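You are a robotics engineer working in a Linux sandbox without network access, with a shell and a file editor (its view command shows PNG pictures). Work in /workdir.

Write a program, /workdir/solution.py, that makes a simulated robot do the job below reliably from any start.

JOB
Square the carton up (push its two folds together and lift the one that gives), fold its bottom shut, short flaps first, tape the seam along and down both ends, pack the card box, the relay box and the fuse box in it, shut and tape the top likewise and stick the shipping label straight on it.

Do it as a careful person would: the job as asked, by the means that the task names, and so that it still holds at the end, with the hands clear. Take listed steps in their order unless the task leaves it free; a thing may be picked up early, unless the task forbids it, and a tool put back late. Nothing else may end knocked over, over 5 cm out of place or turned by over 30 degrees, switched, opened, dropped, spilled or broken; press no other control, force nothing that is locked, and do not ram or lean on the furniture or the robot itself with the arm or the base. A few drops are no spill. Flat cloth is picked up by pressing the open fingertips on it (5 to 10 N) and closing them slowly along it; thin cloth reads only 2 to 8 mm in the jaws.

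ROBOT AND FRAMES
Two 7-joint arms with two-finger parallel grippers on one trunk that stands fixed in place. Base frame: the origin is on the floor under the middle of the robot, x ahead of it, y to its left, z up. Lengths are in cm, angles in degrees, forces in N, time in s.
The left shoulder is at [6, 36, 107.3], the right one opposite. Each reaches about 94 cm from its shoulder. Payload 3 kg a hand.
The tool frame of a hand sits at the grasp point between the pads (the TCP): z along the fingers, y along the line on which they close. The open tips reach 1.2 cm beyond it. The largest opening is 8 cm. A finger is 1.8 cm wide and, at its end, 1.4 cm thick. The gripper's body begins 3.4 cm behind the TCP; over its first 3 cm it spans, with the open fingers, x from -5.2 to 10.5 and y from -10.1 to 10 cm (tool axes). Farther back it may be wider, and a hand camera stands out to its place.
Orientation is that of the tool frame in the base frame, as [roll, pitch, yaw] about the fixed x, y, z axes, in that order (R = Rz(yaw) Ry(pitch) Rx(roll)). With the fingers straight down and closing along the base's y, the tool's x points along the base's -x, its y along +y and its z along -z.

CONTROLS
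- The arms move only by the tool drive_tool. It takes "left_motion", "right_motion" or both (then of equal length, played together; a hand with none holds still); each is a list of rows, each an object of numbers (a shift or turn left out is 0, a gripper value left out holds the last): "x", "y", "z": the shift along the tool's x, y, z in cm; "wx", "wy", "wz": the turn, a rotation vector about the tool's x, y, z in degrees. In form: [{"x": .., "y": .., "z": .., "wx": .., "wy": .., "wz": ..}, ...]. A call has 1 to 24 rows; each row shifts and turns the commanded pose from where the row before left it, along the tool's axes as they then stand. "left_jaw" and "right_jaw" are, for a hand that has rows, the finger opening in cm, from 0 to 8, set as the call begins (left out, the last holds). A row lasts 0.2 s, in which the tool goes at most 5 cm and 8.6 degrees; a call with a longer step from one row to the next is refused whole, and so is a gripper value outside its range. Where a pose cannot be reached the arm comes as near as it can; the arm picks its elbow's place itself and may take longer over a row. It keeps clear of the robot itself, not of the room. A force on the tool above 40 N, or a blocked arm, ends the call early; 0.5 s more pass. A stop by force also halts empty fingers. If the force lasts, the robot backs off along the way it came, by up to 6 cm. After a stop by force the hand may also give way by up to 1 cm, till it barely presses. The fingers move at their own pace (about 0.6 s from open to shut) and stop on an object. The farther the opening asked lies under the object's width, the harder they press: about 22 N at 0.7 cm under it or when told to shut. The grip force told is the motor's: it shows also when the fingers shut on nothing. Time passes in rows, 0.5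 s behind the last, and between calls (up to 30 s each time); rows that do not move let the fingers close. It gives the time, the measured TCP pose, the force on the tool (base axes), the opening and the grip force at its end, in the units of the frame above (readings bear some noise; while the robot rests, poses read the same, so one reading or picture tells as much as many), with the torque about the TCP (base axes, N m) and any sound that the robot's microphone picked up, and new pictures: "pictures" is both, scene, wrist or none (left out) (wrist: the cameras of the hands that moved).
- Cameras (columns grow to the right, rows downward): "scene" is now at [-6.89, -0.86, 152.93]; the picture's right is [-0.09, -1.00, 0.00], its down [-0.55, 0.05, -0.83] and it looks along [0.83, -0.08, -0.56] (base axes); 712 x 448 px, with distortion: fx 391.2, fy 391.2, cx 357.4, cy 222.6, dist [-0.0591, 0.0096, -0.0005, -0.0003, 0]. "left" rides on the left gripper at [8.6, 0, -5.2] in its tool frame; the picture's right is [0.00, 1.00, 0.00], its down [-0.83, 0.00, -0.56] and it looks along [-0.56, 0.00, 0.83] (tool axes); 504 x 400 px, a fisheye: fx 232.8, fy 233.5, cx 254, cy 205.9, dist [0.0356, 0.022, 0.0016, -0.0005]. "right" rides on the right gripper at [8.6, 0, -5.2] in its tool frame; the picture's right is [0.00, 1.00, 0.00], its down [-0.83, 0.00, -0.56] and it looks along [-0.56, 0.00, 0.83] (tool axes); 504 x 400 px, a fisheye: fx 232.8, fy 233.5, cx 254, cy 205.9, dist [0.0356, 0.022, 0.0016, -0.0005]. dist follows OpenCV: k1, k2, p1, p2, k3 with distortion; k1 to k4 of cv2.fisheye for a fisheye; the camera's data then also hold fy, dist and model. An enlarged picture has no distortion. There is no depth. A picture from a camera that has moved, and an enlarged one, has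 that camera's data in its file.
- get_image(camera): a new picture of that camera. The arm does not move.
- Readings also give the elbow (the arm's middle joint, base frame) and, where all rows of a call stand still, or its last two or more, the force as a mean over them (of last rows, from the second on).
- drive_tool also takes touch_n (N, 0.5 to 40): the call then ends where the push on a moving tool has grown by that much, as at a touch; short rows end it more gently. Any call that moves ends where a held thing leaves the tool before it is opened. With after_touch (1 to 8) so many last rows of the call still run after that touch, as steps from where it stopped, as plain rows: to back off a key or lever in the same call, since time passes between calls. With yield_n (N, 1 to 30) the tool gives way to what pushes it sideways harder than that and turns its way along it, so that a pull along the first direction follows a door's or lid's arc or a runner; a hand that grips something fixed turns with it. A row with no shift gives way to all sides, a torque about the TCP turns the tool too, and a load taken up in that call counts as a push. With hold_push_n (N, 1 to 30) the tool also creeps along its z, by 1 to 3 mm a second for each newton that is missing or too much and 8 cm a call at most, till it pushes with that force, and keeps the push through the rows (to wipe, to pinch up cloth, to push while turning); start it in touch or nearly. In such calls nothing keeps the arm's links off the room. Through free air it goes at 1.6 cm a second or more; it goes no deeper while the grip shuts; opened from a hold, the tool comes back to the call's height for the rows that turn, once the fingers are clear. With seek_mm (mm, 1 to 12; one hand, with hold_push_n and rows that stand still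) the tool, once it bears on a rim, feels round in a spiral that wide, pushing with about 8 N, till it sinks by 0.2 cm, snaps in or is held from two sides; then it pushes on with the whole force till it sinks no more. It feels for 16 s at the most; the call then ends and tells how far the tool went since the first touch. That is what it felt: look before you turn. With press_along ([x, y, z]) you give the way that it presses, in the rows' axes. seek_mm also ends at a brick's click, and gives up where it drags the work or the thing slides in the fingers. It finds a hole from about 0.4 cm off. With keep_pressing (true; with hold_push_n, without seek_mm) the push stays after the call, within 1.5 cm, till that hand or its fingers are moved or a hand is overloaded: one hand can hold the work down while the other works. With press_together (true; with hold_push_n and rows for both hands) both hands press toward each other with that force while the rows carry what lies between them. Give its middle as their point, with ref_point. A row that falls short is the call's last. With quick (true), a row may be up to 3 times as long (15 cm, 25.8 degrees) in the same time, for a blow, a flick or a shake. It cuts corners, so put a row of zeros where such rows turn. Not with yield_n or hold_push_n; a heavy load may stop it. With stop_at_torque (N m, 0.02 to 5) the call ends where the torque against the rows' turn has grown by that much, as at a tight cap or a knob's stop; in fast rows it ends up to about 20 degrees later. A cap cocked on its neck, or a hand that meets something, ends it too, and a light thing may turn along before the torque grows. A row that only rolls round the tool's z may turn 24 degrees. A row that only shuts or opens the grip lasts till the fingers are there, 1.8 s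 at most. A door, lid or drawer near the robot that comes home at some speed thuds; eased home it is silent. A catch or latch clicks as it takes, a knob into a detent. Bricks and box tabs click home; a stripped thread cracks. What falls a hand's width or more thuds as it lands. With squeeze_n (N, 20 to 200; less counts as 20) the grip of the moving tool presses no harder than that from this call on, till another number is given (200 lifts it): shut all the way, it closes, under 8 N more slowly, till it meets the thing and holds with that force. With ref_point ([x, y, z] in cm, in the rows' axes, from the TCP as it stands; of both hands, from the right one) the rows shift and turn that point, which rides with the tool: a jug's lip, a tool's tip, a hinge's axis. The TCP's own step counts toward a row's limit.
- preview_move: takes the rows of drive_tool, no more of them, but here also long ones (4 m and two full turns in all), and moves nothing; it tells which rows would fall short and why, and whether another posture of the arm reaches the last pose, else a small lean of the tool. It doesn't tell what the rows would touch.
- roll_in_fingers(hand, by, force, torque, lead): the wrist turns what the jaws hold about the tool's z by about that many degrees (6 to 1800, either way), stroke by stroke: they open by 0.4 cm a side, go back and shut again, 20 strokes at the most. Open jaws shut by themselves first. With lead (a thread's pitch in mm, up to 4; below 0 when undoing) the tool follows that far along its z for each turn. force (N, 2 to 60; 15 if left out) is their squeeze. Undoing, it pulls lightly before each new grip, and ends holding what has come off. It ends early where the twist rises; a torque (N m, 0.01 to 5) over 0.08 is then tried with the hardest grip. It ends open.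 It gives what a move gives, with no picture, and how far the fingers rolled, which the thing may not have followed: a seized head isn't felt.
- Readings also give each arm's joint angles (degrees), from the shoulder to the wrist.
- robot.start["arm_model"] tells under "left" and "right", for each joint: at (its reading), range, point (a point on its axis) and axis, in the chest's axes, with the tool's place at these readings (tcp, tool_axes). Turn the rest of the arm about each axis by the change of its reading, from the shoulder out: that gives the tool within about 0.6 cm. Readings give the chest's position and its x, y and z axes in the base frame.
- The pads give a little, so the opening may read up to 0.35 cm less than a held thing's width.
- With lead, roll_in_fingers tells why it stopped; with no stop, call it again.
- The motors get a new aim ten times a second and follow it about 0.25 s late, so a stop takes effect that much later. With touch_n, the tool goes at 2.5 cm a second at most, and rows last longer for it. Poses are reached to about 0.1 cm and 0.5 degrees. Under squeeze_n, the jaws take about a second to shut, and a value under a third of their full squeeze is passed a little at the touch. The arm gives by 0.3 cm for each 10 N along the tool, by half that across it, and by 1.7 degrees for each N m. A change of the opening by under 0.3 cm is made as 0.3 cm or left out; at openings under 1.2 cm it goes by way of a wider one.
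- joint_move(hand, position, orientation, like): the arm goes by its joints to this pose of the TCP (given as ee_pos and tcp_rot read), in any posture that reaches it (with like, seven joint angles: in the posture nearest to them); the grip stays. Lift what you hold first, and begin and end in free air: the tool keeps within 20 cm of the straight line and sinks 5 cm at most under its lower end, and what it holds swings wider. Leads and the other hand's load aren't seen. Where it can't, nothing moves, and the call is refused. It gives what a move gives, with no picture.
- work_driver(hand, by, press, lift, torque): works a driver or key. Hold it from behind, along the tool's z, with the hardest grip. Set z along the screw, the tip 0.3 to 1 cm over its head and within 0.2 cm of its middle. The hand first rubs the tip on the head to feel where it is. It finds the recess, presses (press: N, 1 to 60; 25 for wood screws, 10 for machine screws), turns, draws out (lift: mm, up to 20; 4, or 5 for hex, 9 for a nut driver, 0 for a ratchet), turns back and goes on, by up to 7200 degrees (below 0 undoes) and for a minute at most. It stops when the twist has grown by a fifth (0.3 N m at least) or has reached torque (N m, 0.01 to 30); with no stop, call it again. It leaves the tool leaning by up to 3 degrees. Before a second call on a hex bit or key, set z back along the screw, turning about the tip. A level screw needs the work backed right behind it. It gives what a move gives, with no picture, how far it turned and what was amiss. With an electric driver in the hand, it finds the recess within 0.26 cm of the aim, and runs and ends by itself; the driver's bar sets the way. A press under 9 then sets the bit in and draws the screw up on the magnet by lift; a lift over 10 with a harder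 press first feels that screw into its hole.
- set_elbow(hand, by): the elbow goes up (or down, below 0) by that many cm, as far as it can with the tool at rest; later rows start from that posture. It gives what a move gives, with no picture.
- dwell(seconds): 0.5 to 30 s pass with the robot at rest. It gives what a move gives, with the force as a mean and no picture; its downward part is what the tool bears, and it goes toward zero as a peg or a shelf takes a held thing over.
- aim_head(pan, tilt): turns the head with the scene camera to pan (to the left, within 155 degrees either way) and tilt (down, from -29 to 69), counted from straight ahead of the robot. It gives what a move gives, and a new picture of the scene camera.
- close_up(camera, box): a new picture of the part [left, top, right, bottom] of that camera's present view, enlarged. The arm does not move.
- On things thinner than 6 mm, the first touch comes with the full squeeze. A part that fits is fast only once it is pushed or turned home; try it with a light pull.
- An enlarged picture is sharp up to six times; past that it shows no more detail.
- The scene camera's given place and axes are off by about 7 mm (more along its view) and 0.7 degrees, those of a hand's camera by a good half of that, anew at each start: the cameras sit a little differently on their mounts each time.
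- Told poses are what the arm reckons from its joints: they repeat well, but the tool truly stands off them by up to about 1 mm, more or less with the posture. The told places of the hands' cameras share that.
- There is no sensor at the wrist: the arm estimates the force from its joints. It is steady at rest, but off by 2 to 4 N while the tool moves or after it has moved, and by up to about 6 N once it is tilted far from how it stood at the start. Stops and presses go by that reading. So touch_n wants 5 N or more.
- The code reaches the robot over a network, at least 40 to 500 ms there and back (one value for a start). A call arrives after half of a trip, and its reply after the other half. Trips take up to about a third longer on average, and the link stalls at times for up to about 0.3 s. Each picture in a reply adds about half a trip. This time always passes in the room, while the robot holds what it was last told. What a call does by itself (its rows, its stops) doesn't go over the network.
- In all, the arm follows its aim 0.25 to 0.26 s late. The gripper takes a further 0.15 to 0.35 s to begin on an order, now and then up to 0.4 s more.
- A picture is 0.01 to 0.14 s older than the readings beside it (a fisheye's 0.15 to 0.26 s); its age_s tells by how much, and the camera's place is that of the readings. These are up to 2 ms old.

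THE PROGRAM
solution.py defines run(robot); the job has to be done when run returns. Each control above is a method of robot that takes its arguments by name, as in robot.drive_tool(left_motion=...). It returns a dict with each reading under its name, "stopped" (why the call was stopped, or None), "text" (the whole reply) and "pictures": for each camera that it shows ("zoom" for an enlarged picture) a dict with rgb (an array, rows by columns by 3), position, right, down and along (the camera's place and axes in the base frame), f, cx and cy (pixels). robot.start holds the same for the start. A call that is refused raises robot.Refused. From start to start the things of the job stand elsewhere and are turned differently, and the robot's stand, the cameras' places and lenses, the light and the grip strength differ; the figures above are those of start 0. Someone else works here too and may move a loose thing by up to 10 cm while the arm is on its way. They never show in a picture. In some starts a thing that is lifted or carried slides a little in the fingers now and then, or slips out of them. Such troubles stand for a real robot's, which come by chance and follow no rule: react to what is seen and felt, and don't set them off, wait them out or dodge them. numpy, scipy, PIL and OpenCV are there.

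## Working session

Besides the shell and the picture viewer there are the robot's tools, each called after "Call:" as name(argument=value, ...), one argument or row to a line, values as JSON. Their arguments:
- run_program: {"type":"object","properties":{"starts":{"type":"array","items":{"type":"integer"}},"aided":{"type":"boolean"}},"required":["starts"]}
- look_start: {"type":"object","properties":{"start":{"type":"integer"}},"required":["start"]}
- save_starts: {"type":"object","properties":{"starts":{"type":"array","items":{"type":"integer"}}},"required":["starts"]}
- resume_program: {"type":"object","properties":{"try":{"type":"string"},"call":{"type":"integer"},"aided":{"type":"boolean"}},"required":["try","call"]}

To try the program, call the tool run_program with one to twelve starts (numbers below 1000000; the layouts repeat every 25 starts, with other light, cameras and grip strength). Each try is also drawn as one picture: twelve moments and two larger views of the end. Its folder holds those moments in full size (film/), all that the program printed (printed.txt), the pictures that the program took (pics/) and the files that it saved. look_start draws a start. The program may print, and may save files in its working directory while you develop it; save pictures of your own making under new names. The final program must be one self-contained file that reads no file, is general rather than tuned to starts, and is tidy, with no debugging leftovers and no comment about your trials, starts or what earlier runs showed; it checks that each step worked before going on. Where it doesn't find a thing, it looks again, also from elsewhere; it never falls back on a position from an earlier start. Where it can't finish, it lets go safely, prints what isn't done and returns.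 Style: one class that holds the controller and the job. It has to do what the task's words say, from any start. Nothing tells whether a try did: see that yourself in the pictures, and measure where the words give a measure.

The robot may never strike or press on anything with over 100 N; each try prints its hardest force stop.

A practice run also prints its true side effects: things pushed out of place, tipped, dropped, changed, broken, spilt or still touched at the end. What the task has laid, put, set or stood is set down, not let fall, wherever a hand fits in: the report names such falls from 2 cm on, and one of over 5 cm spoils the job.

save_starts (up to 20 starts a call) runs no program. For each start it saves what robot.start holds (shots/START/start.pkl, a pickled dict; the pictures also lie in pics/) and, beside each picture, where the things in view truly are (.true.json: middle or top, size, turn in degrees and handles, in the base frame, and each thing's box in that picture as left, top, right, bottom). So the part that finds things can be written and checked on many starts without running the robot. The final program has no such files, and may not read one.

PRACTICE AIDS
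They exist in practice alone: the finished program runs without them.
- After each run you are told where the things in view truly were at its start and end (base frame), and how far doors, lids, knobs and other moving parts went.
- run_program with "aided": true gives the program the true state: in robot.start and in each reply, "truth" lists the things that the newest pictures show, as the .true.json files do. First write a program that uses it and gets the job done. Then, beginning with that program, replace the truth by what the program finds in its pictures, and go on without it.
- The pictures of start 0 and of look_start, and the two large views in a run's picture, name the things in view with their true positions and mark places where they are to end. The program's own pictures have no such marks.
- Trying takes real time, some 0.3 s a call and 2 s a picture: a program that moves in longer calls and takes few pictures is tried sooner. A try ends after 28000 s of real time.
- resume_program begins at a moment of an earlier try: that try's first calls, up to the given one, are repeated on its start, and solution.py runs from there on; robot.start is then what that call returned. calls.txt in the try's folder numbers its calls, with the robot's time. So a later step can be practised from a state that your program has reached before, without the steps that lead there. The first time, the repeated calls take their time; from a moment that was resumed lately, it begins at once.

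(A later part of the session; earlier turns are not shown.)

View /workdir/pics/s.png

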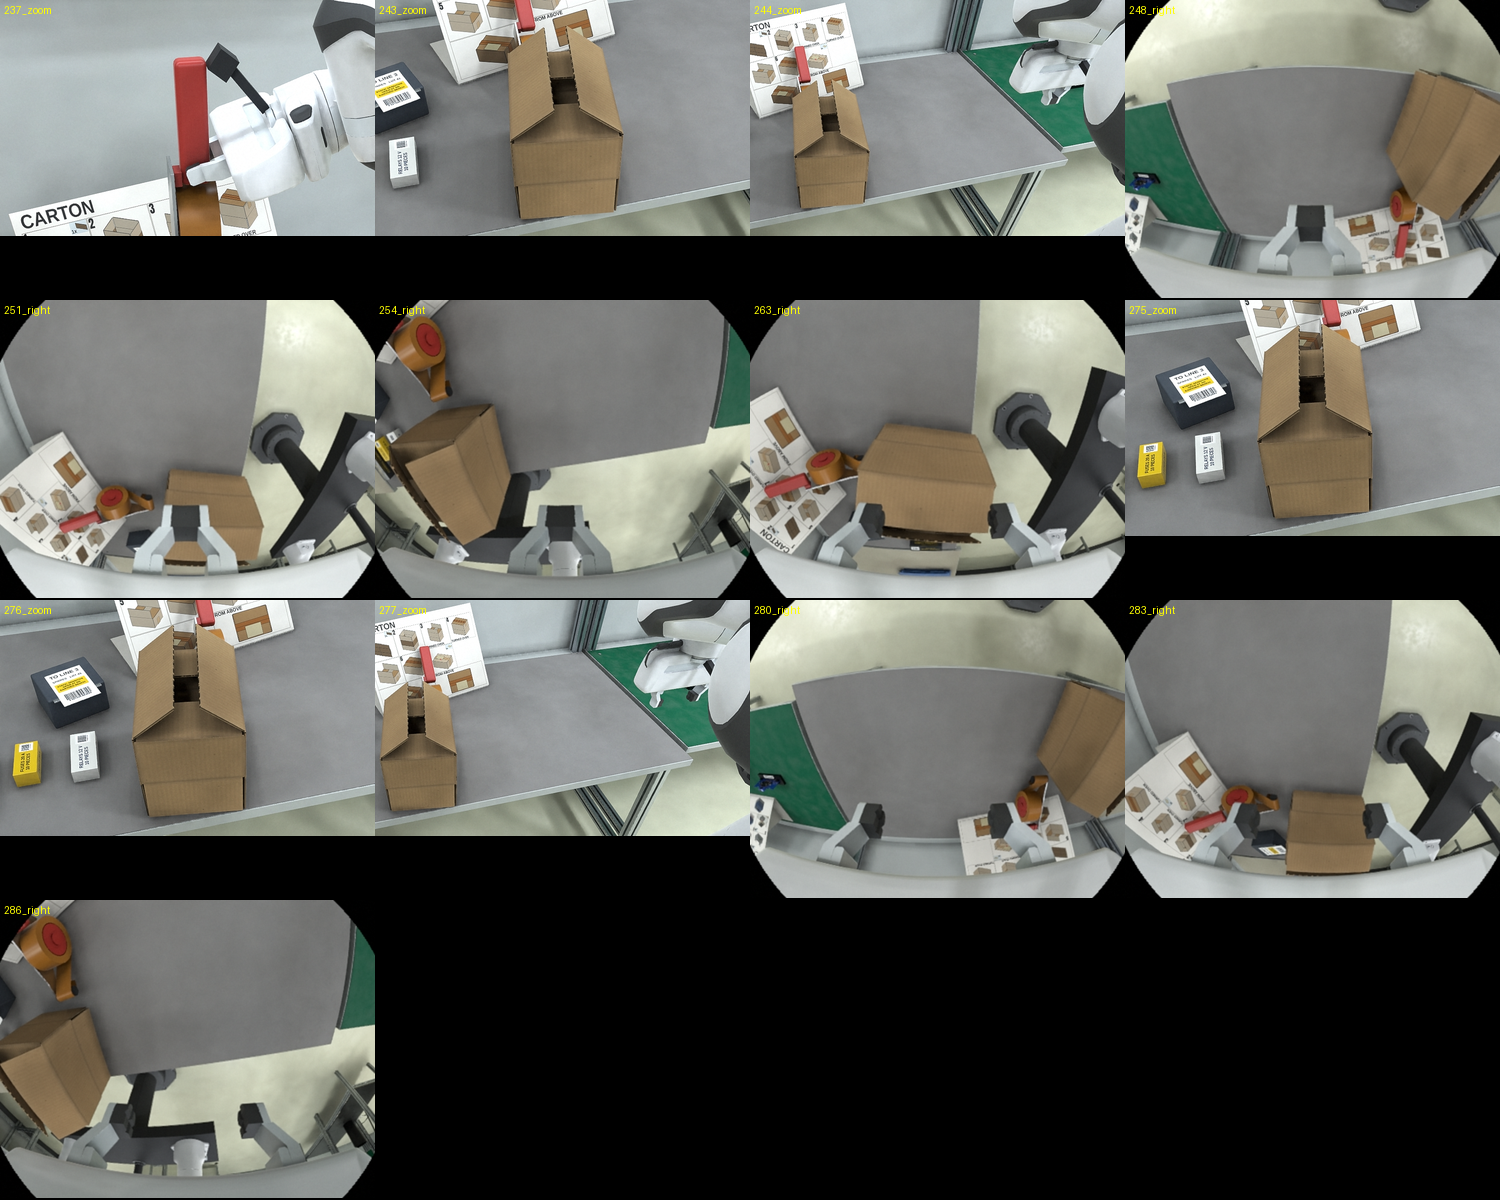

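```bash
cd /workdir && cat src/d_ctl.py
```

```text
# ---------------------------------------------------------------- the robot at work

class Packer:
    """Drives the two arms through the job. A step that goes wrong raises RuntimeError."""

    def __init__(self, robot):
        self.robot, self.reading, self.heard = robot, robot.start, ''
        self.aim = {hand: self.pose(hand) for hand in HANDS}
        self.mounts = {camera: np.zeros(6) for camera in (LEFT, RIGHT, 'scene')}
        self.grey, self.head = {}, None
        self.things = {}                # x, y and yaw of what stands on the table
        self.rolled = dict.fromkeys(ZONES, 0)   # how far each thing has rolled about its length
        self.load = self.source = None  # what has been taken up and not yet put down, and the pose it was taken in
        self.missed = set()             # the parts of the fallen gun that the hand has failed to take
        self.rim = None                 # the height of the carton's upper hinges, once it stands
        self.angles = vec(2, 0, 0, 0, 0)    # the angle between its walls, and those of its upper flaps
        self.rest = {}                  # each hand's force reading before it began to press
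        self.bench = self.rack = None   # where the carton is worked on, and where a fallen gun is laid out
        self.front = self.left_edge = self.gun_home = None

    # ------------------------------------------------------------ moving

    def pose(self, hand):
        turn = Rotation.from_euler('xyz', self.reading[hand + '_tcp_rot'], degrees=True)
        return vec(*self.reading[hand + '_ee_pos']), turn.as_matrix()

    def force(self, hand):
        return vec(*self.reading[hand + '_ft_force'])

    def opening(self, hand):
        return self.reading[hand + '_grip_width']

    def holds(self, hand):
        return self.reading[hand + '_finger_force'] > 5 and self.opening(hand) > 1

    def lags(self, hand):
        """Whether the hand is farther from its aim than the arm's give explains."""
        return np.linalg.norm(self.aim[hand][0] - self.pose(hand)[0]) > 3 + 0.06 * np.linalg.norm(self.force(hand))

    def call(self, control, **arguments):
        reply = getattr(self.robot, control)(**arguments)
        if 'left_ee_pos' in reply:
            self.reading = reply
        self.heard += ' '.join(line for line in reply['text'].split('\n') if 'heard:' in line)
        return reply

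    def move(self, ways, frame=(0, 0, 0), step=4.0, turn=8.0, jaws=None, touch=None, loose=False, **extras):
        """Takes the hands together through their lists of poses, which are given in frame.

        With touch, a push of that size ends the move. A loose move may fall short. Returns whether it came to its end.
        """
        tracks = {hand: [self.aim[hand]] for hand in ways}
        for goals in zip(*ways.values()):
            legs = {hand: (tracks[hand][-1], within(frame, goal)) for hand, goal in zip(ways, goals)}
            count = int(max(max(np.linalg.norm(a[0] - b[0]) / step, np.linalg.norm(turn_between(a[1], b[1])) / turn)
                            for a, b in legs.values())) + 1
            for hand, (a, b) in legs.items():
                tracks[hand] += [between(a, b, (i + 1) / count) for i in range(count)]
        for first in range(0, len(tracks[hand]) - 1, 24):
            arguments = dict(extras, touch_n=touch) if touch else dict(extras)
            for hand, track in tracks.items():
                part = track[first:first + 25]
                rows = [map(float, (*(b[0] - a[0]) @ a[1], *turn_between(a[1], b[1]))) for a, b in zip(part, part[1:])]
                arguments[hand + '_motion'] = [dict(zip(('x', 'y', 'z', 'wx', 'wy', 'wz'), row)) for row in rows]
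                if jaws is not None:
                    arguments[hand + '_jaw'] = float(jaws)
                self.aim[hand] = part[-1]
            stopped = self.call('drive_tool', **arguments)['stopped']
            short = any(map(self.lags, tracks))
            for hand in tracks:
                if stopped or short or f'{hand} hand out of reach' in self.reading['text']:
                    self.aim[hand] = self.pose(hand)
            if stopped or short:
                if (touch and 'force' in stopped) if stopped else loose:
                    return False
                raise RuntimeError(stopped or 'a hand fell short')
        return True

    def together(self, way, **options):
        return self.move({hand: way(hand) for hand in HANDS}, **options)

    def lift(self, hand, by, **options):
        return self.move({hand: [raised(self.aim[hand], by)]}, **options)

    def grip(self, hand, opening, force=200):
        self.move({hand: [self.aim[hand]] * 5}, jaws=opening, squeeze_n=force)

    def clasp(self, hand, name, width, force=200, slack=0.5):
        """Closes the hand. Returns whether it holds a thing of that width."""
        self.grip(hand, width - 1 if force < 200 else 0, force)
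        self.load, self.source = name, self.aim[hand]
        return -0.5 < self.opening(hand) - width < slack

    def release(self, hand, wider):
        if not self.holds(hand):
            raise RuntimeError(f'the {self.load} is no longer in the hand')
        self.grip(hand, min(self.opening(hand) + wider, 8))
        self.load = None

    def aloft(self, hand, pose):
        """The pose, lifted clear of all that is on the table."""
        ceiling = max(100, skeleton(self.carton(vec(0, 0, 0)))[:, 2].max() + 9)
        return drawn_in(hand, raised(pose, max(ceiling - pose[0][2], 0)))

    def swing(self, hand, pose):
        """Goes to the pose by the joints, into the arm's usual posture. Returns False if the arm finds no way."""
        try:
            self.call('joint_move', hand=hand, position=pose[0].tolist(), like=vec(*usual_posture(hand, pose)).tolist(),
                      orientation=Rotation.from_matrix(pose[1]).as_euler('xyz', degrees=True).tolist())
        except self.robot.Refused:
            return False
        if self.reading['stopped']:
            self.aim[hand] = self.pose(hand)
            raise RuntimeError(self.reading['stopped'])
        self.aim[hand] = pose
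        return True

    def reach(self, hand, pose, jaws=None):
        """Goes up, over and down to the pose."""
        for _ in range(3):
            up = self.aloft(hand, self.aim[hand])
            if up[0][2] > self.aim[hand][0][2] + 0.5:
                self.move({hand: [up]}, loose=True)
        over = self.aloft(hand, pose)
        if not self.swing(hand, over):
            self.swing(hand, ((self.aim[hand][0] + over[0]) / 2, over[1]))
            if not self.swing(hand, over):
                self.move({hand: [over]})
        if jaws is not None or np.linalg.norm(over[0] - pose[0]) > 0.1:
            self.move({hand: [pose]}, jaws=jaws)

    def visit(self, hand, spot):
        pose = self.aloft(hand, (vec(*spot[:3]), rz(spot[3]) @ DOWN))
        if np.linalg.norm(pose[0] - self.aim[hand][0]) > 1:
            self.reach(hand, pose)

    def park(self, *hands):
        for hand in itertools.filterfalse(self.holds, hands or HANDS):
            self.visit(hand, PARK[hand])

    def pressing(self, ways, frame):
        """The mean force with which the hands press along their ways, which are given in frame."""
        return np.mean([(self.rest[hand] - self.force(hand)) @ rz(frame[2]) @ way for hand, way in ways.items()])

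    def press(self, ways, pose, frame, force, most, depth=0.0, slack=1.0):
        """Moves the hands on by pose(hand, depth) till they press along their ways with the force. Returns that depth.

        Past half of the most depth, a force that is short by slack will do.
        """
        if not depth:
            self.rest = {hand: self.force(hand) for hand in ways}
        while depth < most:
            self.move({hand: [pose(hand, depth)] for hand in ways}, frame, step=0.6)
            missing = force - self.pressing(ways, frame)
            if missing < (slack if depth > most / 2 else 1):
                return depth
            depth += np.clip(missing / 25, 0.1, 0.6)
        raise RuntimeError('the carton is not where it was seen')

    def let_go(self):
        """Puts back what the hands still hold and takes them clear."""
        self.aim = {hand: self.pose(hand) for hand in HANDS}
        if (self.force(LEFT) - self.force(RIGHT))[1] > 14:
            self.together(lambda hand: [raised(self.aim[hand], -12)], step=1, touch=8)
        for hand in filter(self.holds, HANDS if self.load else ()):
            self.reach(hand, raised(self.source, 5))
            self.move({hand: [self.source]}, step=1, touch=8)
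            self.grip(hand, min(self.opening(hand) + 1.5, 8))
        self.together(lambda hand: [backed(self.aim[hand], 5)], step=1, touch=15, loose=True)
        self.park()

    # ------------------------------------------------------------ looking

    def view(self, picture, camera):
        axes = np.column_stack([picture['right'], picture['down'], picture['along']])
        image = cv2.GaussianBlur(np.float32(picture['rgb']), (0, 0), 0.7)
        if camera in HANDS:     # leave out the lens's dark rim and the fingers
            row, column = np.indices(image.shape[:2])
            image[(np.hypot(column - picture['cx'], row - picture['cy']) > 255) | (row > 262)] = np.nan
        view = dict(picture, camera=camera, axes=Rotation.from_matrix(axes).as_matrix(), image=image)
        if camera not in self.grey:
            self.grey[camera] = np.float32(table_grey(view, self.mounts))
        image /= self.grey[camera]
        return view

    def look(self, hand):
        self.call('dwell', seconds=0.5)
        return self.view(self.call('get_image', camera=hand)['pictures'][hand], hand)

    def look_from(self, hand, spot):
        self.visit(hand, spot)
        return self.look(hand)

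    def zoom(self, points):
        """An enlarged picture from the head that shows the points."""
        spots = np.column_stack(pixels(self.head, self.mounts, np.array(points, float)))
        box = np.clip([spots.min(0) - 12, spots.max(0) + 12], 0, self.head['rgb'].shape[1::-1])
        reply = self.call('close_up', camera='scene', box=[int(b) for b in box.flat])
        return self.view(reply['pictures']['zoom'], 'scene')

    def carton(self, pose):
        """The carton's parts in its present shape. Five angles after x, y and yaw stand for another shape."""
        corner, *flaps = pose[3:] if len(pose) > 3 else self.angles
        return standing_carton(pose, self.rim, corner, flaps) if self.rim else lying_carton(pose, corner)

    def size(self, name):
        return abs(rx(self.rolled[name])) @ BOXES[name]

    def solid(self, name, pose):
        """All parts of a thing that lies at the pose."""
        if name in BOXES:
            return on_table([cuboid(self.size(name)[2] / 2 * UP, self.size(name) / 2)], pose)
        if name == 'gun':
            return np.vstack(gun_parts(vec(*pose[:2], GUN_Z), rz(pose[2])))
        return self.carton(pose) if name == 'carton' else feeder_parts(pose)

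    def shapes(self, name, pose):
        """The parts by which a thing is recognised, each with its colour."""
        if name == 'gun':
            return [(np.vstack(gun_parts(vec(*pose[:2], GUN_Z), rz(pose[2]))[:3:2]), 'red')]
        if name == 'label':
            return [(sheet_parts(LABEL, pose, TABLE + FEEDER[2]), 'white')]
        if name == 'relay box':
            return [(sheet_parts(self.size(name), pose, TABLE + self.size(name)[2]), 'white')]
        shapes = [(self.solid(name, pose), COLOURS[name])]
        if name == 'card box' and not self.rolled[name]:
            shapes.append((sheet_parts((3.7, 3.2), moved(pose, 5), TABLE + BOXES[name][2]), 'white'))
        return shapes

    def bulk(self, *but):
        """The parts of everything on the table but the named things."""
        solids = [self.solid(name, pose) for name, pose in self.things.items() if name not in but]
        return np.vstack([np.zeros((0, 3, 4)), *solids])

    def settle(self, name, views, guess):
        """Fits a thing's pose to the views, starting from a guess. Returns how well it fits, or 0 if it isn't there."""
        if name == 'carton' and self.rim:
            guess = (*guess, *self.angles)
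        pose, share = refine(views, self.mounts, lambda trial: self.shapes(name, trial), guess,
                             (3, 3, 15, 2, 4, 4, 4, 4)[:len(guess)], (1.5, 0.6, 0.3), self.bulk(name))
        if share < 0.55:
            return 0
        self.things[name] = pose[:3]
        return share

    def locate(self, name, view):
        """Searches a view for a thing. A box that has slipped may lie on any side."""
        def match(roll):
            self.rolled[name] = roll
            pose, score = search(view, self.mounts, lambda trial: self.shapes(name, trial), zone, yaws, self.bulk(name))
            return score > 0.3 and self.settle(name, [view], pose)

        *zone, yaws = ZONES[name]
        if name == 'carton' and name in self.things:
            yaws = np.add(yaws, self.things[name][2])
        return match(max((0, 90, 180), key=match) if name == self.load else self.rolled[name])

    def glance(self, name):
        """Looks for a thing with the head: where it was, then all round."""
        if name in self.things and name != self.load:
            view = self.zoom(np.vstack([skeleton(parts) for parts, _ in self.shapes(name, self.things[name])]))
            if self.settle(name, [view], self.things[name]):
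                return True
        reach = skeleton(self.shapes(name, vec(0, 0, 0))[0][0])
        corners = [reach + (x, y, 0) for x, y in itertools.product(*ZONES[name][:2])]
        return self.locate(name, self.zoom(np.vstack(corners)))

    def seek(self, name):
        """Takes the free hands out of the way and looks for a thing. If the head doesn't see it, they look."""
        self.park()
        found = self.glance(name)
        for hand in itertools.filterfalse(self.holds, LOOKOUTS):
            found = found or any(self.locate(name, self.look_from(hand, spot)) for spot in LOOKOUTS[hand])
            self.park(hand)
        return found

    def find(self, name):
        if not self.seek(name):
            raise RuntimeError(f'the {name} is not to be seen')

    def stayed(self, name, *hands):
        """A last look from the hands before they close in. Returns False if the thing is elsewhere by now."""
        before, aims = self.things[name], dict(self.aim)
        seen = self.settle(name, [self.look(hand) for hand in hands], before)
        if not seen:
            self.find(name)
        shift = self.things[name] - before
        same = np.hypot(*shift[:2]) < 1.2 and abs(wrap(shift[2])) < 6
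        if same and not seen:
            for hand in hands:
                self.reach(hand, aims[hand])
        return same

    def approach(self, name, poses, jaws):
        """Brings the hands to their poses in a thing's frame, anew if it has been moved. Returns that frame."""
        for _ in range(4):
            for hand, pose in poses.items():
                self.reach(hand, within(self.things[name], pose), jaws)
            if self.stayed(name, *poses):
                return self.things[name]
        raise RuntimeError(f'the {name} does not stay in its place')

    def expect(self, *flaps):
        """Checks that each flap has left its old place and shows at its new angle."""
        old, self.angles = self.angles, vec(90, *flaps)
        self.find('carton')
        before, after = self.carton((*self.things['carton'], *old)), self.carton(self.things['carton'])
        view = self.zoom(skeleton(np.vstack([before, after])))
        for parts, others, there in ((before, after, False), (after, before, True)):
            for part in parts:
                points = np.vstack([skeleton(part[None] * (size, size, size, 1)) for size in (0.3, 0.55, 0.8)])
                points = points[~pierced(grown(others, 0.5), eye_of(view, self.mounts)[0], points)]
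                if len(points) > 12:
                    brown = np.nanmean(likeness(colours_at(view, self.mounts, points[None]), 'brown'))
                    if brown < 0.6 if there else brown > 0.9:
                        raise RuntimeError('a flap is not as it should be')

    def calibrate(self):
        """Learns how the cameras sit on their mounts from seven views of the flat carton."""
        def mounts(numbers):
            return dict(self.mounts, left=numbers[:6], right=numbers[6:12])

        self.park()
        self.head = self.view(self.call('aim_head', pan=-14, tilt=42)['pictures']['scene'], 'scene')
        views = []
        for hand, spots in LOOKOUTS.items():
            views += [self.look_from(hand, spot) for spot in spots]
            self.park(hand)
        *zone, yaws = ZONES['carton']
        pose, _ = max((search(view, self.mounts, lambda trial: self.shapes('carton', trial), zone, yaws)
                       for view in views[::3]), key=lambda result: result[1])
        numbers, share = refine(views, mounts, lambda trial: self.shapes('carton', trial[12:]),
                                (*np.zeros(12), *pose), (*[0.25] * 12, 5, 5, 10), (2, 0.8, 0.4))
        flat = self.shapes('carton', numbers[12:])
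        head, head_share = refine([self.zoom(skeleton(flat[0][0]))], lambda trial: {'scene': trial}, lambda _: flat,
                                  np.zeros(6), (0.4, 0.4, 0.7, 0.6, 0.6, 0.6), (6, 3, 1, 0.4))
        if min(share, head_share) < 0.85:
            raise RuntimeError('the pictures of the flat carton do not agree')
        self.mounts, self.things['carton'] = dict(mounts(numbers), scene=head), numbers[12:]

    def survey(self):
        """Finds the table's front and left edges and all things, and chooses the place of work."""
        self.calibrate()
        profile = np.nanmedian(colours_at(self.head, self.mounts, floor_plan((49, -12), (140, 350), 0.1))[..., 1], 1)
        self.front = 49 + 0.1 * np.argmax(profile[:-6] - profile[6:])
        profile = np.nanmedian(colours_at(self.head, self.mounts, floor_plan((60, 24), (300, 280), 0.1))[..., 1], 0)
        self.left_edge = 23.3 + 0.1 * np.argmin(profile)
        farther = np.clip(self.front - 54.7, 0, 1.5)
        self.bench, self.rack = vec(67.5 + farther, -20, -6 - 2.7 * farther), vec(self.front + 14, -60, -15)
        for name in list(ZONES)[1:]:
            self.find(name)
        self.gun_home = self.things['gun']
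```

```bash
cd /workdir && cat dev/off.py; cat dev/x_retr.py; cat dev/x_drops.py; cat dev/build.py; grep -n "def slide_carton" -A32 src/*.py; cat runs/123_start108/pics/480_right.json
```

```text
# offline replay of vision on a try's pictures
import glob, json, pickle, os, sys
from PIL import Image
exec(''.join(open(f).read() for f in sorted(glob.glob('/workdir/src/*.py'))))
np.set_printoptions(precision=2, suppress=True, linewidth=200)
def pic(f):
    c = json.load(open(f[:-3] + 'json')); return dict({k: np.array(v) if isinstance(v, list) else v for k, v in c.items()}, rgb=np.array(Image.open(f).convert('RGB')))
class Off(Packer):
    def __init__(self, run):
        self.d = glob.glob(f'/workdir/runs/{run}*')[0]
        class R: start = {h + k: v for h in HANDS for k, v in (('_tcp_rot', (180, 0, 0)), ('_ee_pos', (40, 0, 110)))}
        super().__init__(R); self.files = sorted(glob.glob(self.d + '/pics/*.png')); self.queue = [f for f in self.files if '/000_' not in f]
        if os.path.exists(self.d + '/cal.pkl'): self.__dict__.update(pickle.load(open(self.d + '/cal.pkl', 'rb')))
        else:
            self.calibrate()
            profile = np.nanmedian(colours_at(self.head, self.mounts, floor_plan((49, -12), (140, 350), 0.1))[..., 1], 1)
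            self.front = 49 + 0.1 * np.argmax(profile[:-6] - profile[6:])
            pickle.dump({k: self.__dict__[k] for k in ('mounts', 'grey', 'front')}, open(self.d + '/cal.pkl', 'wb'))
        self.things = {}
    def park(self, *a): pass
    def visit(self, *a): pass
    def call(self, control, **a): return {'pictures': {'scene': pic(self.queue.pop(0))}}
    def look(self, hand): return self.view(pic(self.queue.pop(0)), hand)
    def zoom(self, p): return self.view(pic(self.queue.pop(0)), 'scene')
    def get(self, n):
        f = [f for f in self.files if f.split('/')[-1].startswith('%03d_' % n)][0]; k = f.split('_')[-1][:-4]
        return self.view(pic(f), 'scene' if k == 'zoom' else k)
def draw(v, mounts, partsets, found=(), crop=None, size=500):
    pts = np.vstack([skeleton(p) for p in partsets]); u, w = pixels(v, mounts, pts if crop is None else crop)
    cu, cw, r = (u.min() + u.max()) / 2, (w.min() + w.max()) / 2, max(np.ptp(u), np.ptp(w)) * 0.6; s = size / 2 / r
    im = cv2.warpAffine(v['rgb'], np.array([[s, 0, size / 2 - s * cu], [0, s, size / 2 - s * cw]]), (size, size), flags=cv2.INTER_CUBIC)
    eye = eye_of(v, mounts)[0]; P = []
    for parts in partsets:
        number, place, axis = edge_points(parts, 0.25); p = points_of(parts, number, place)
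        nrm = unit(np.cross(parts[number, :, axis], p - eye)); A, B = (pierced(parts, eye, p + sd * 0.01 * nrm) for sd in (1, -1)); P.append(p[A != B])
    for Q, col in [(np.vstack(P), (0, 0, 255))] + [(f, (0, 255, 0)) for f in found]:
        for a, b in zip(*pixels(v, mounts, Q)): cv2.circle(im, (int(np.clip(size / 2 + s * (a - cu), -9, 9999)), int(np.clip(size / 2 + s * (b - cw), -9, 9999))), 1, col, -1)
    return im
def sheet(ims, cols=4, f='/workdir/pics/s.png'):
    ims = ims + [ims[0] * 0] * (-len(ims) % cols); Image.fromarray(np.vstack([np.hstack(ims[i:i + cols]) for i in range(0, len(ims), cols)])).save(f)
_spot, _plan = Packer.spot_gun, Packer.plan_gun_grasp
def spot(self):
    p, A = _spot(self); print('  spot #%d' % self.calls, p.round(1), Rotation.from_matrix(A).as_euler('xyz', degrees=True).round(0), 'carton', self.things['carton'].round(0)); return p, A
def plan(self, p, A, part):
    o = _plan(self, p, A, part)
    if o: print('  option', part, (float(o[0][0]), *o[1:]))
    return o
Packer.spot_gun, Packer.plan_gun_grasp = spot, plan
_print = print
def print(*a, **k):
    if not str(a[0]).startswith(('   fit', '   search', '   at trouble')): _print(*a)
def EXP(self):
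    self.let_go()
    print('RESULT', any(self.attempt(self.retrieve, 'gun') for _ in range(6)))

# ---- drop tests: lets the gun fall at random moments of its carrying moves
import random as _random
_call = Dev.call; BUDGET = {}; RES = []; RNG = None
def _drop_call(self, control, **a):
    global RNG
    RNG = RNG or _random.Random(int(abs(self.robot.start['left_ee_pos'][0] * 1000 + self.robot.start['right_ee_pos'][1] * 7777)) + SEED)
    if control == 'drive_tool' and 'right_motion' in a and self.load == 'gun' and self.holds(RIGHT):
        f = sys._getframe(2); rows = a['right_motion']; kind = None; name = f.f_code.co_name
        if name == 'lay_tape' and len(rows) > 12: kind = 'out'
        elif name == 'roll' and f.f_locals['step'] == 3: kind = 'over'
        elif name == 'lay_gun_back' and len(rows) > 12 and 'touch_n' not in a and sys._getframe(1).f_locals['turn'] == 6: kind = 'back'
        key = (kind, self.rim)
        if kind and BUDGET.setdefault(key, PLAN[kind]()) > 0:
            BUDGET[key] -= 1
            k = RNG.randint(*{'out': (9, len(rows) - 1), 'over': (1, 6), 'back': (len(rows) * 2 // 3, len(rows) - 1)}[kind])
            _call(self, control, **dict(a, right_motion=rows[:k]))
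            _call(self, control, right_motion=rows[k:k + 4] + [{}] * 3, right_jaw=RNG.choice((2.8, 3.4, 4.5)))
            _call(self, control, right_motion=[{}] * 6, right_jaw=8.0)
            self.aim[RIGHT] = self.pose(RIGHT); print('DROP', kind, 'row', k, 'of', len(rows), 'call', self.calls); RES.append([kind, None])
            raise RuntimeError('test drop')
    return _call(self, control, **a)
Dev.call = _drop_call
_spot, _plan, _retrieve = Packer.spot_gun, Packer.plan_gun_grasp, Packer.retrieve
def spot(self):
    p, A = _spot(self); t = self.T.get('red tape gun', {})
    print('  spot #%d' % self.calls, p.round(1), Rotation.from_matrix(A).as_euler('xyz', degrees=True).round(0), 'true', t.get('centre'), 'carton', self.things['carton'].round(0)); return p, A
def plan(self, p, A, part):
    o = _plan(self, p, A, part); print('  option', part, o and (float(o[0][0]), *o[3:], o[1], o[2])); return o
def retrieve(self, name):
    t0 = self.reading['clock']; _retrieve(self, name); print('RETRIEVED', name, '%.0f s' % (self.reading['clock'] - t0))
    if RES and name == 'gun': RES[-1][1] = True
def perform(self, step):
    for _ in range(14):
        if self.attempt(step): return True
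        lost = self.load
        if lost and not any(self.attempt(self.retrieve, lost) for _ in range(10)): break
    return False
Packer.spot_gun, Packer.plan_gun_grasp, Packer.retrieve, Packer.perform = spot, plan, retrieve, perform
_print = print
def print(*a, **k):
    global OUT
    if str(a[0]).startswith('Trouble'): OUT = OUT or open('dev.txt', 'w'); say(*a, file=OUT, flush=True)
    else: _print(*a)
_run = run
def run(robot):
    try: _run(robot)
    finally: say('drops', len(RES), 'recovered', sum(bool(r[1]) for r in RES))
PLAN = {'out': lambda: 3, 'over': lambda: int(RNG.random() < 0.5), 'back': lambda: 1}
#!/usr/bin/env python3
# build.py final | dev [LAST] [RUN STAGE] | exp RUN CALL < snippet (defines EXP(self))
import sys,glob,pickle,zlib,base64,os
src=''.join(open(f).read() for f in sorted(glob.glob('/workdir/src/*.py'))); a=sys.argv
enc=lambda st:base64.b64encode(zlib.compress(pickle.dumps(st))).decode()
run=lambda n:sorted(glob.glob(f'/workdir/runs/{n}*'))[0]
if a[1]=='exp':
    d=run(a[2]); n=int(a[3])
    if os.path.exists(d+'/at.pkl'): at,head=pickle.load(open(d+'/at.pkl','rb')); st=dict(at[n],head=head,stage=0)
    else: st=pickle.load(open(d+'/state1.pkl','rb')); st['calls']=n; del st['aim']
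    src+=open('/workdir/dev/hook.py').read()+f'LAST=99\nSTATE={enc(st)!r}\n'+sys.stdin.read(); print('resume',os.path.basename(d),'call',n)
elif a[1]=='dev':
    last=int(a[2]) if len(a)>2 else 99; s=''
    if len(a)>3:
        d=run(a[3]); st=pickle.load(open(f'{d}/state{a[4]}.pkl','rb')); s=enc(st); print('resume',os.path.basename(d),'call',st['calls'])
    src+=open('/workdir/dev/hook.py').read()+f'LAST={last}\nSTATE={s!r}\n'
open('/workdir/solution.py','w').write(src); compile(src,'s','exec'); print(src.count('\n'),'lines')
src/f_erect.py:125:    def slide_carton(self, goal, from_above=False):
src/f_erect.py-126-        """Clamps the half shut carton and slides it. From above, the hands clear the gun but only push sideways."""
src/f_erect.py-127-        def held(hand, inward):
src/f_erect.py-128-            if from_above:
src/f_erect.py-129-                return tip_at(vec(0, SIDE[hand] * (HALF_W + BOARD - inward), self.rim - 2), leaning(hand, 10), -0.9)
src/f_erect.py-130-            return sideways(hand, vec(0, 0, self.rim - 3.3), 0, HALF_W + BOARD - inward, 8)
src/f_erect.py-131-
src/f_erect.py-132-        carton = self.hands_beside(held, 7, 2)
src/f_erect.py-133-        inward = self.press(INWARD, held, carton, 12, 2.5)
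src/f_erect.py-134-        way = np.linspace(carton, goal, 6)
src/f_erect.py-135-        self.together(lambda hand: [within(station, held(hand, inward)) for station in way], step=1, turn=3)
src/f_erect.py-136-        self.things['carton'] = goal
src/f_erect.py-137-        self.together(lambda hand: [held(hand, -2), raised(held(hand, -7.5), 18)], frame=goal, step=2)
src/f_erect.py-138-        self.find('carton')
src/f_erect.py-139-
src/f_erect.py-140-    def stand_up(self):
src/f_erect.py-141-        """Squeezes the tube square between both hands and stands it on its top flaps."""
src/f_erect.py-142-        def held(hand, inward, z=TABLE + 11.2, roll=-90, y=-11.2 * cos(self.angles[0]) / sin(self.angles[0])):
src/f_erect.py-143-            return sideways(hand, vec(0, y, z), roll, HALF_L + BOARD - inward)
src/f_erect.py-144-
src/f_erect.py-145-        if not self.rim:
src/f_erect.py-146-            inward = self.hoist(held, self.hands_beside(held, np.interp(self.angles[0], (60, 72), (4, 7)), 4))
src/f_erect.py-147-            goal = vec(min(self.front + 12.8, 70.5) + 2.35, self.bench[1], 0)
src/f_erect.py-148-            self.together(lambda hand: [held(hand, inward, TABLE + 22, roll, 0) for roll in range(-90, 1, 15)],
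src/f_erect.py-149-                          frame=goal, step=2, turn=6)
src/f_erect.py-150-            self.set_down(lambda hand, depth: held(hand, depth, TABLE + 13.5, 0, 0), inward, goal)
src/f_erect.py-151-            self.things['carton'], self.rim, self.angles[0] = moved(goal, -2.35, 0, 90), BOTTOM_RIM, 90
src/f_erect.py-152-        self.find('carton')
{"position": [71.97, -62.77, 113.22], "right": [-1.0, -0.0006, 0.0052], "down": [0.0024, 0.8263, 0.5632], "along": [-0.0046, 0.5632, -0.8263], "f": 232.8, "cx": 254.0, "cy": 205.9, "fy": 233.5, "dist": [0.0356, 0.022, 0.0016, -0.0005], "model": "fisheye", "age_s": 0.253}
```

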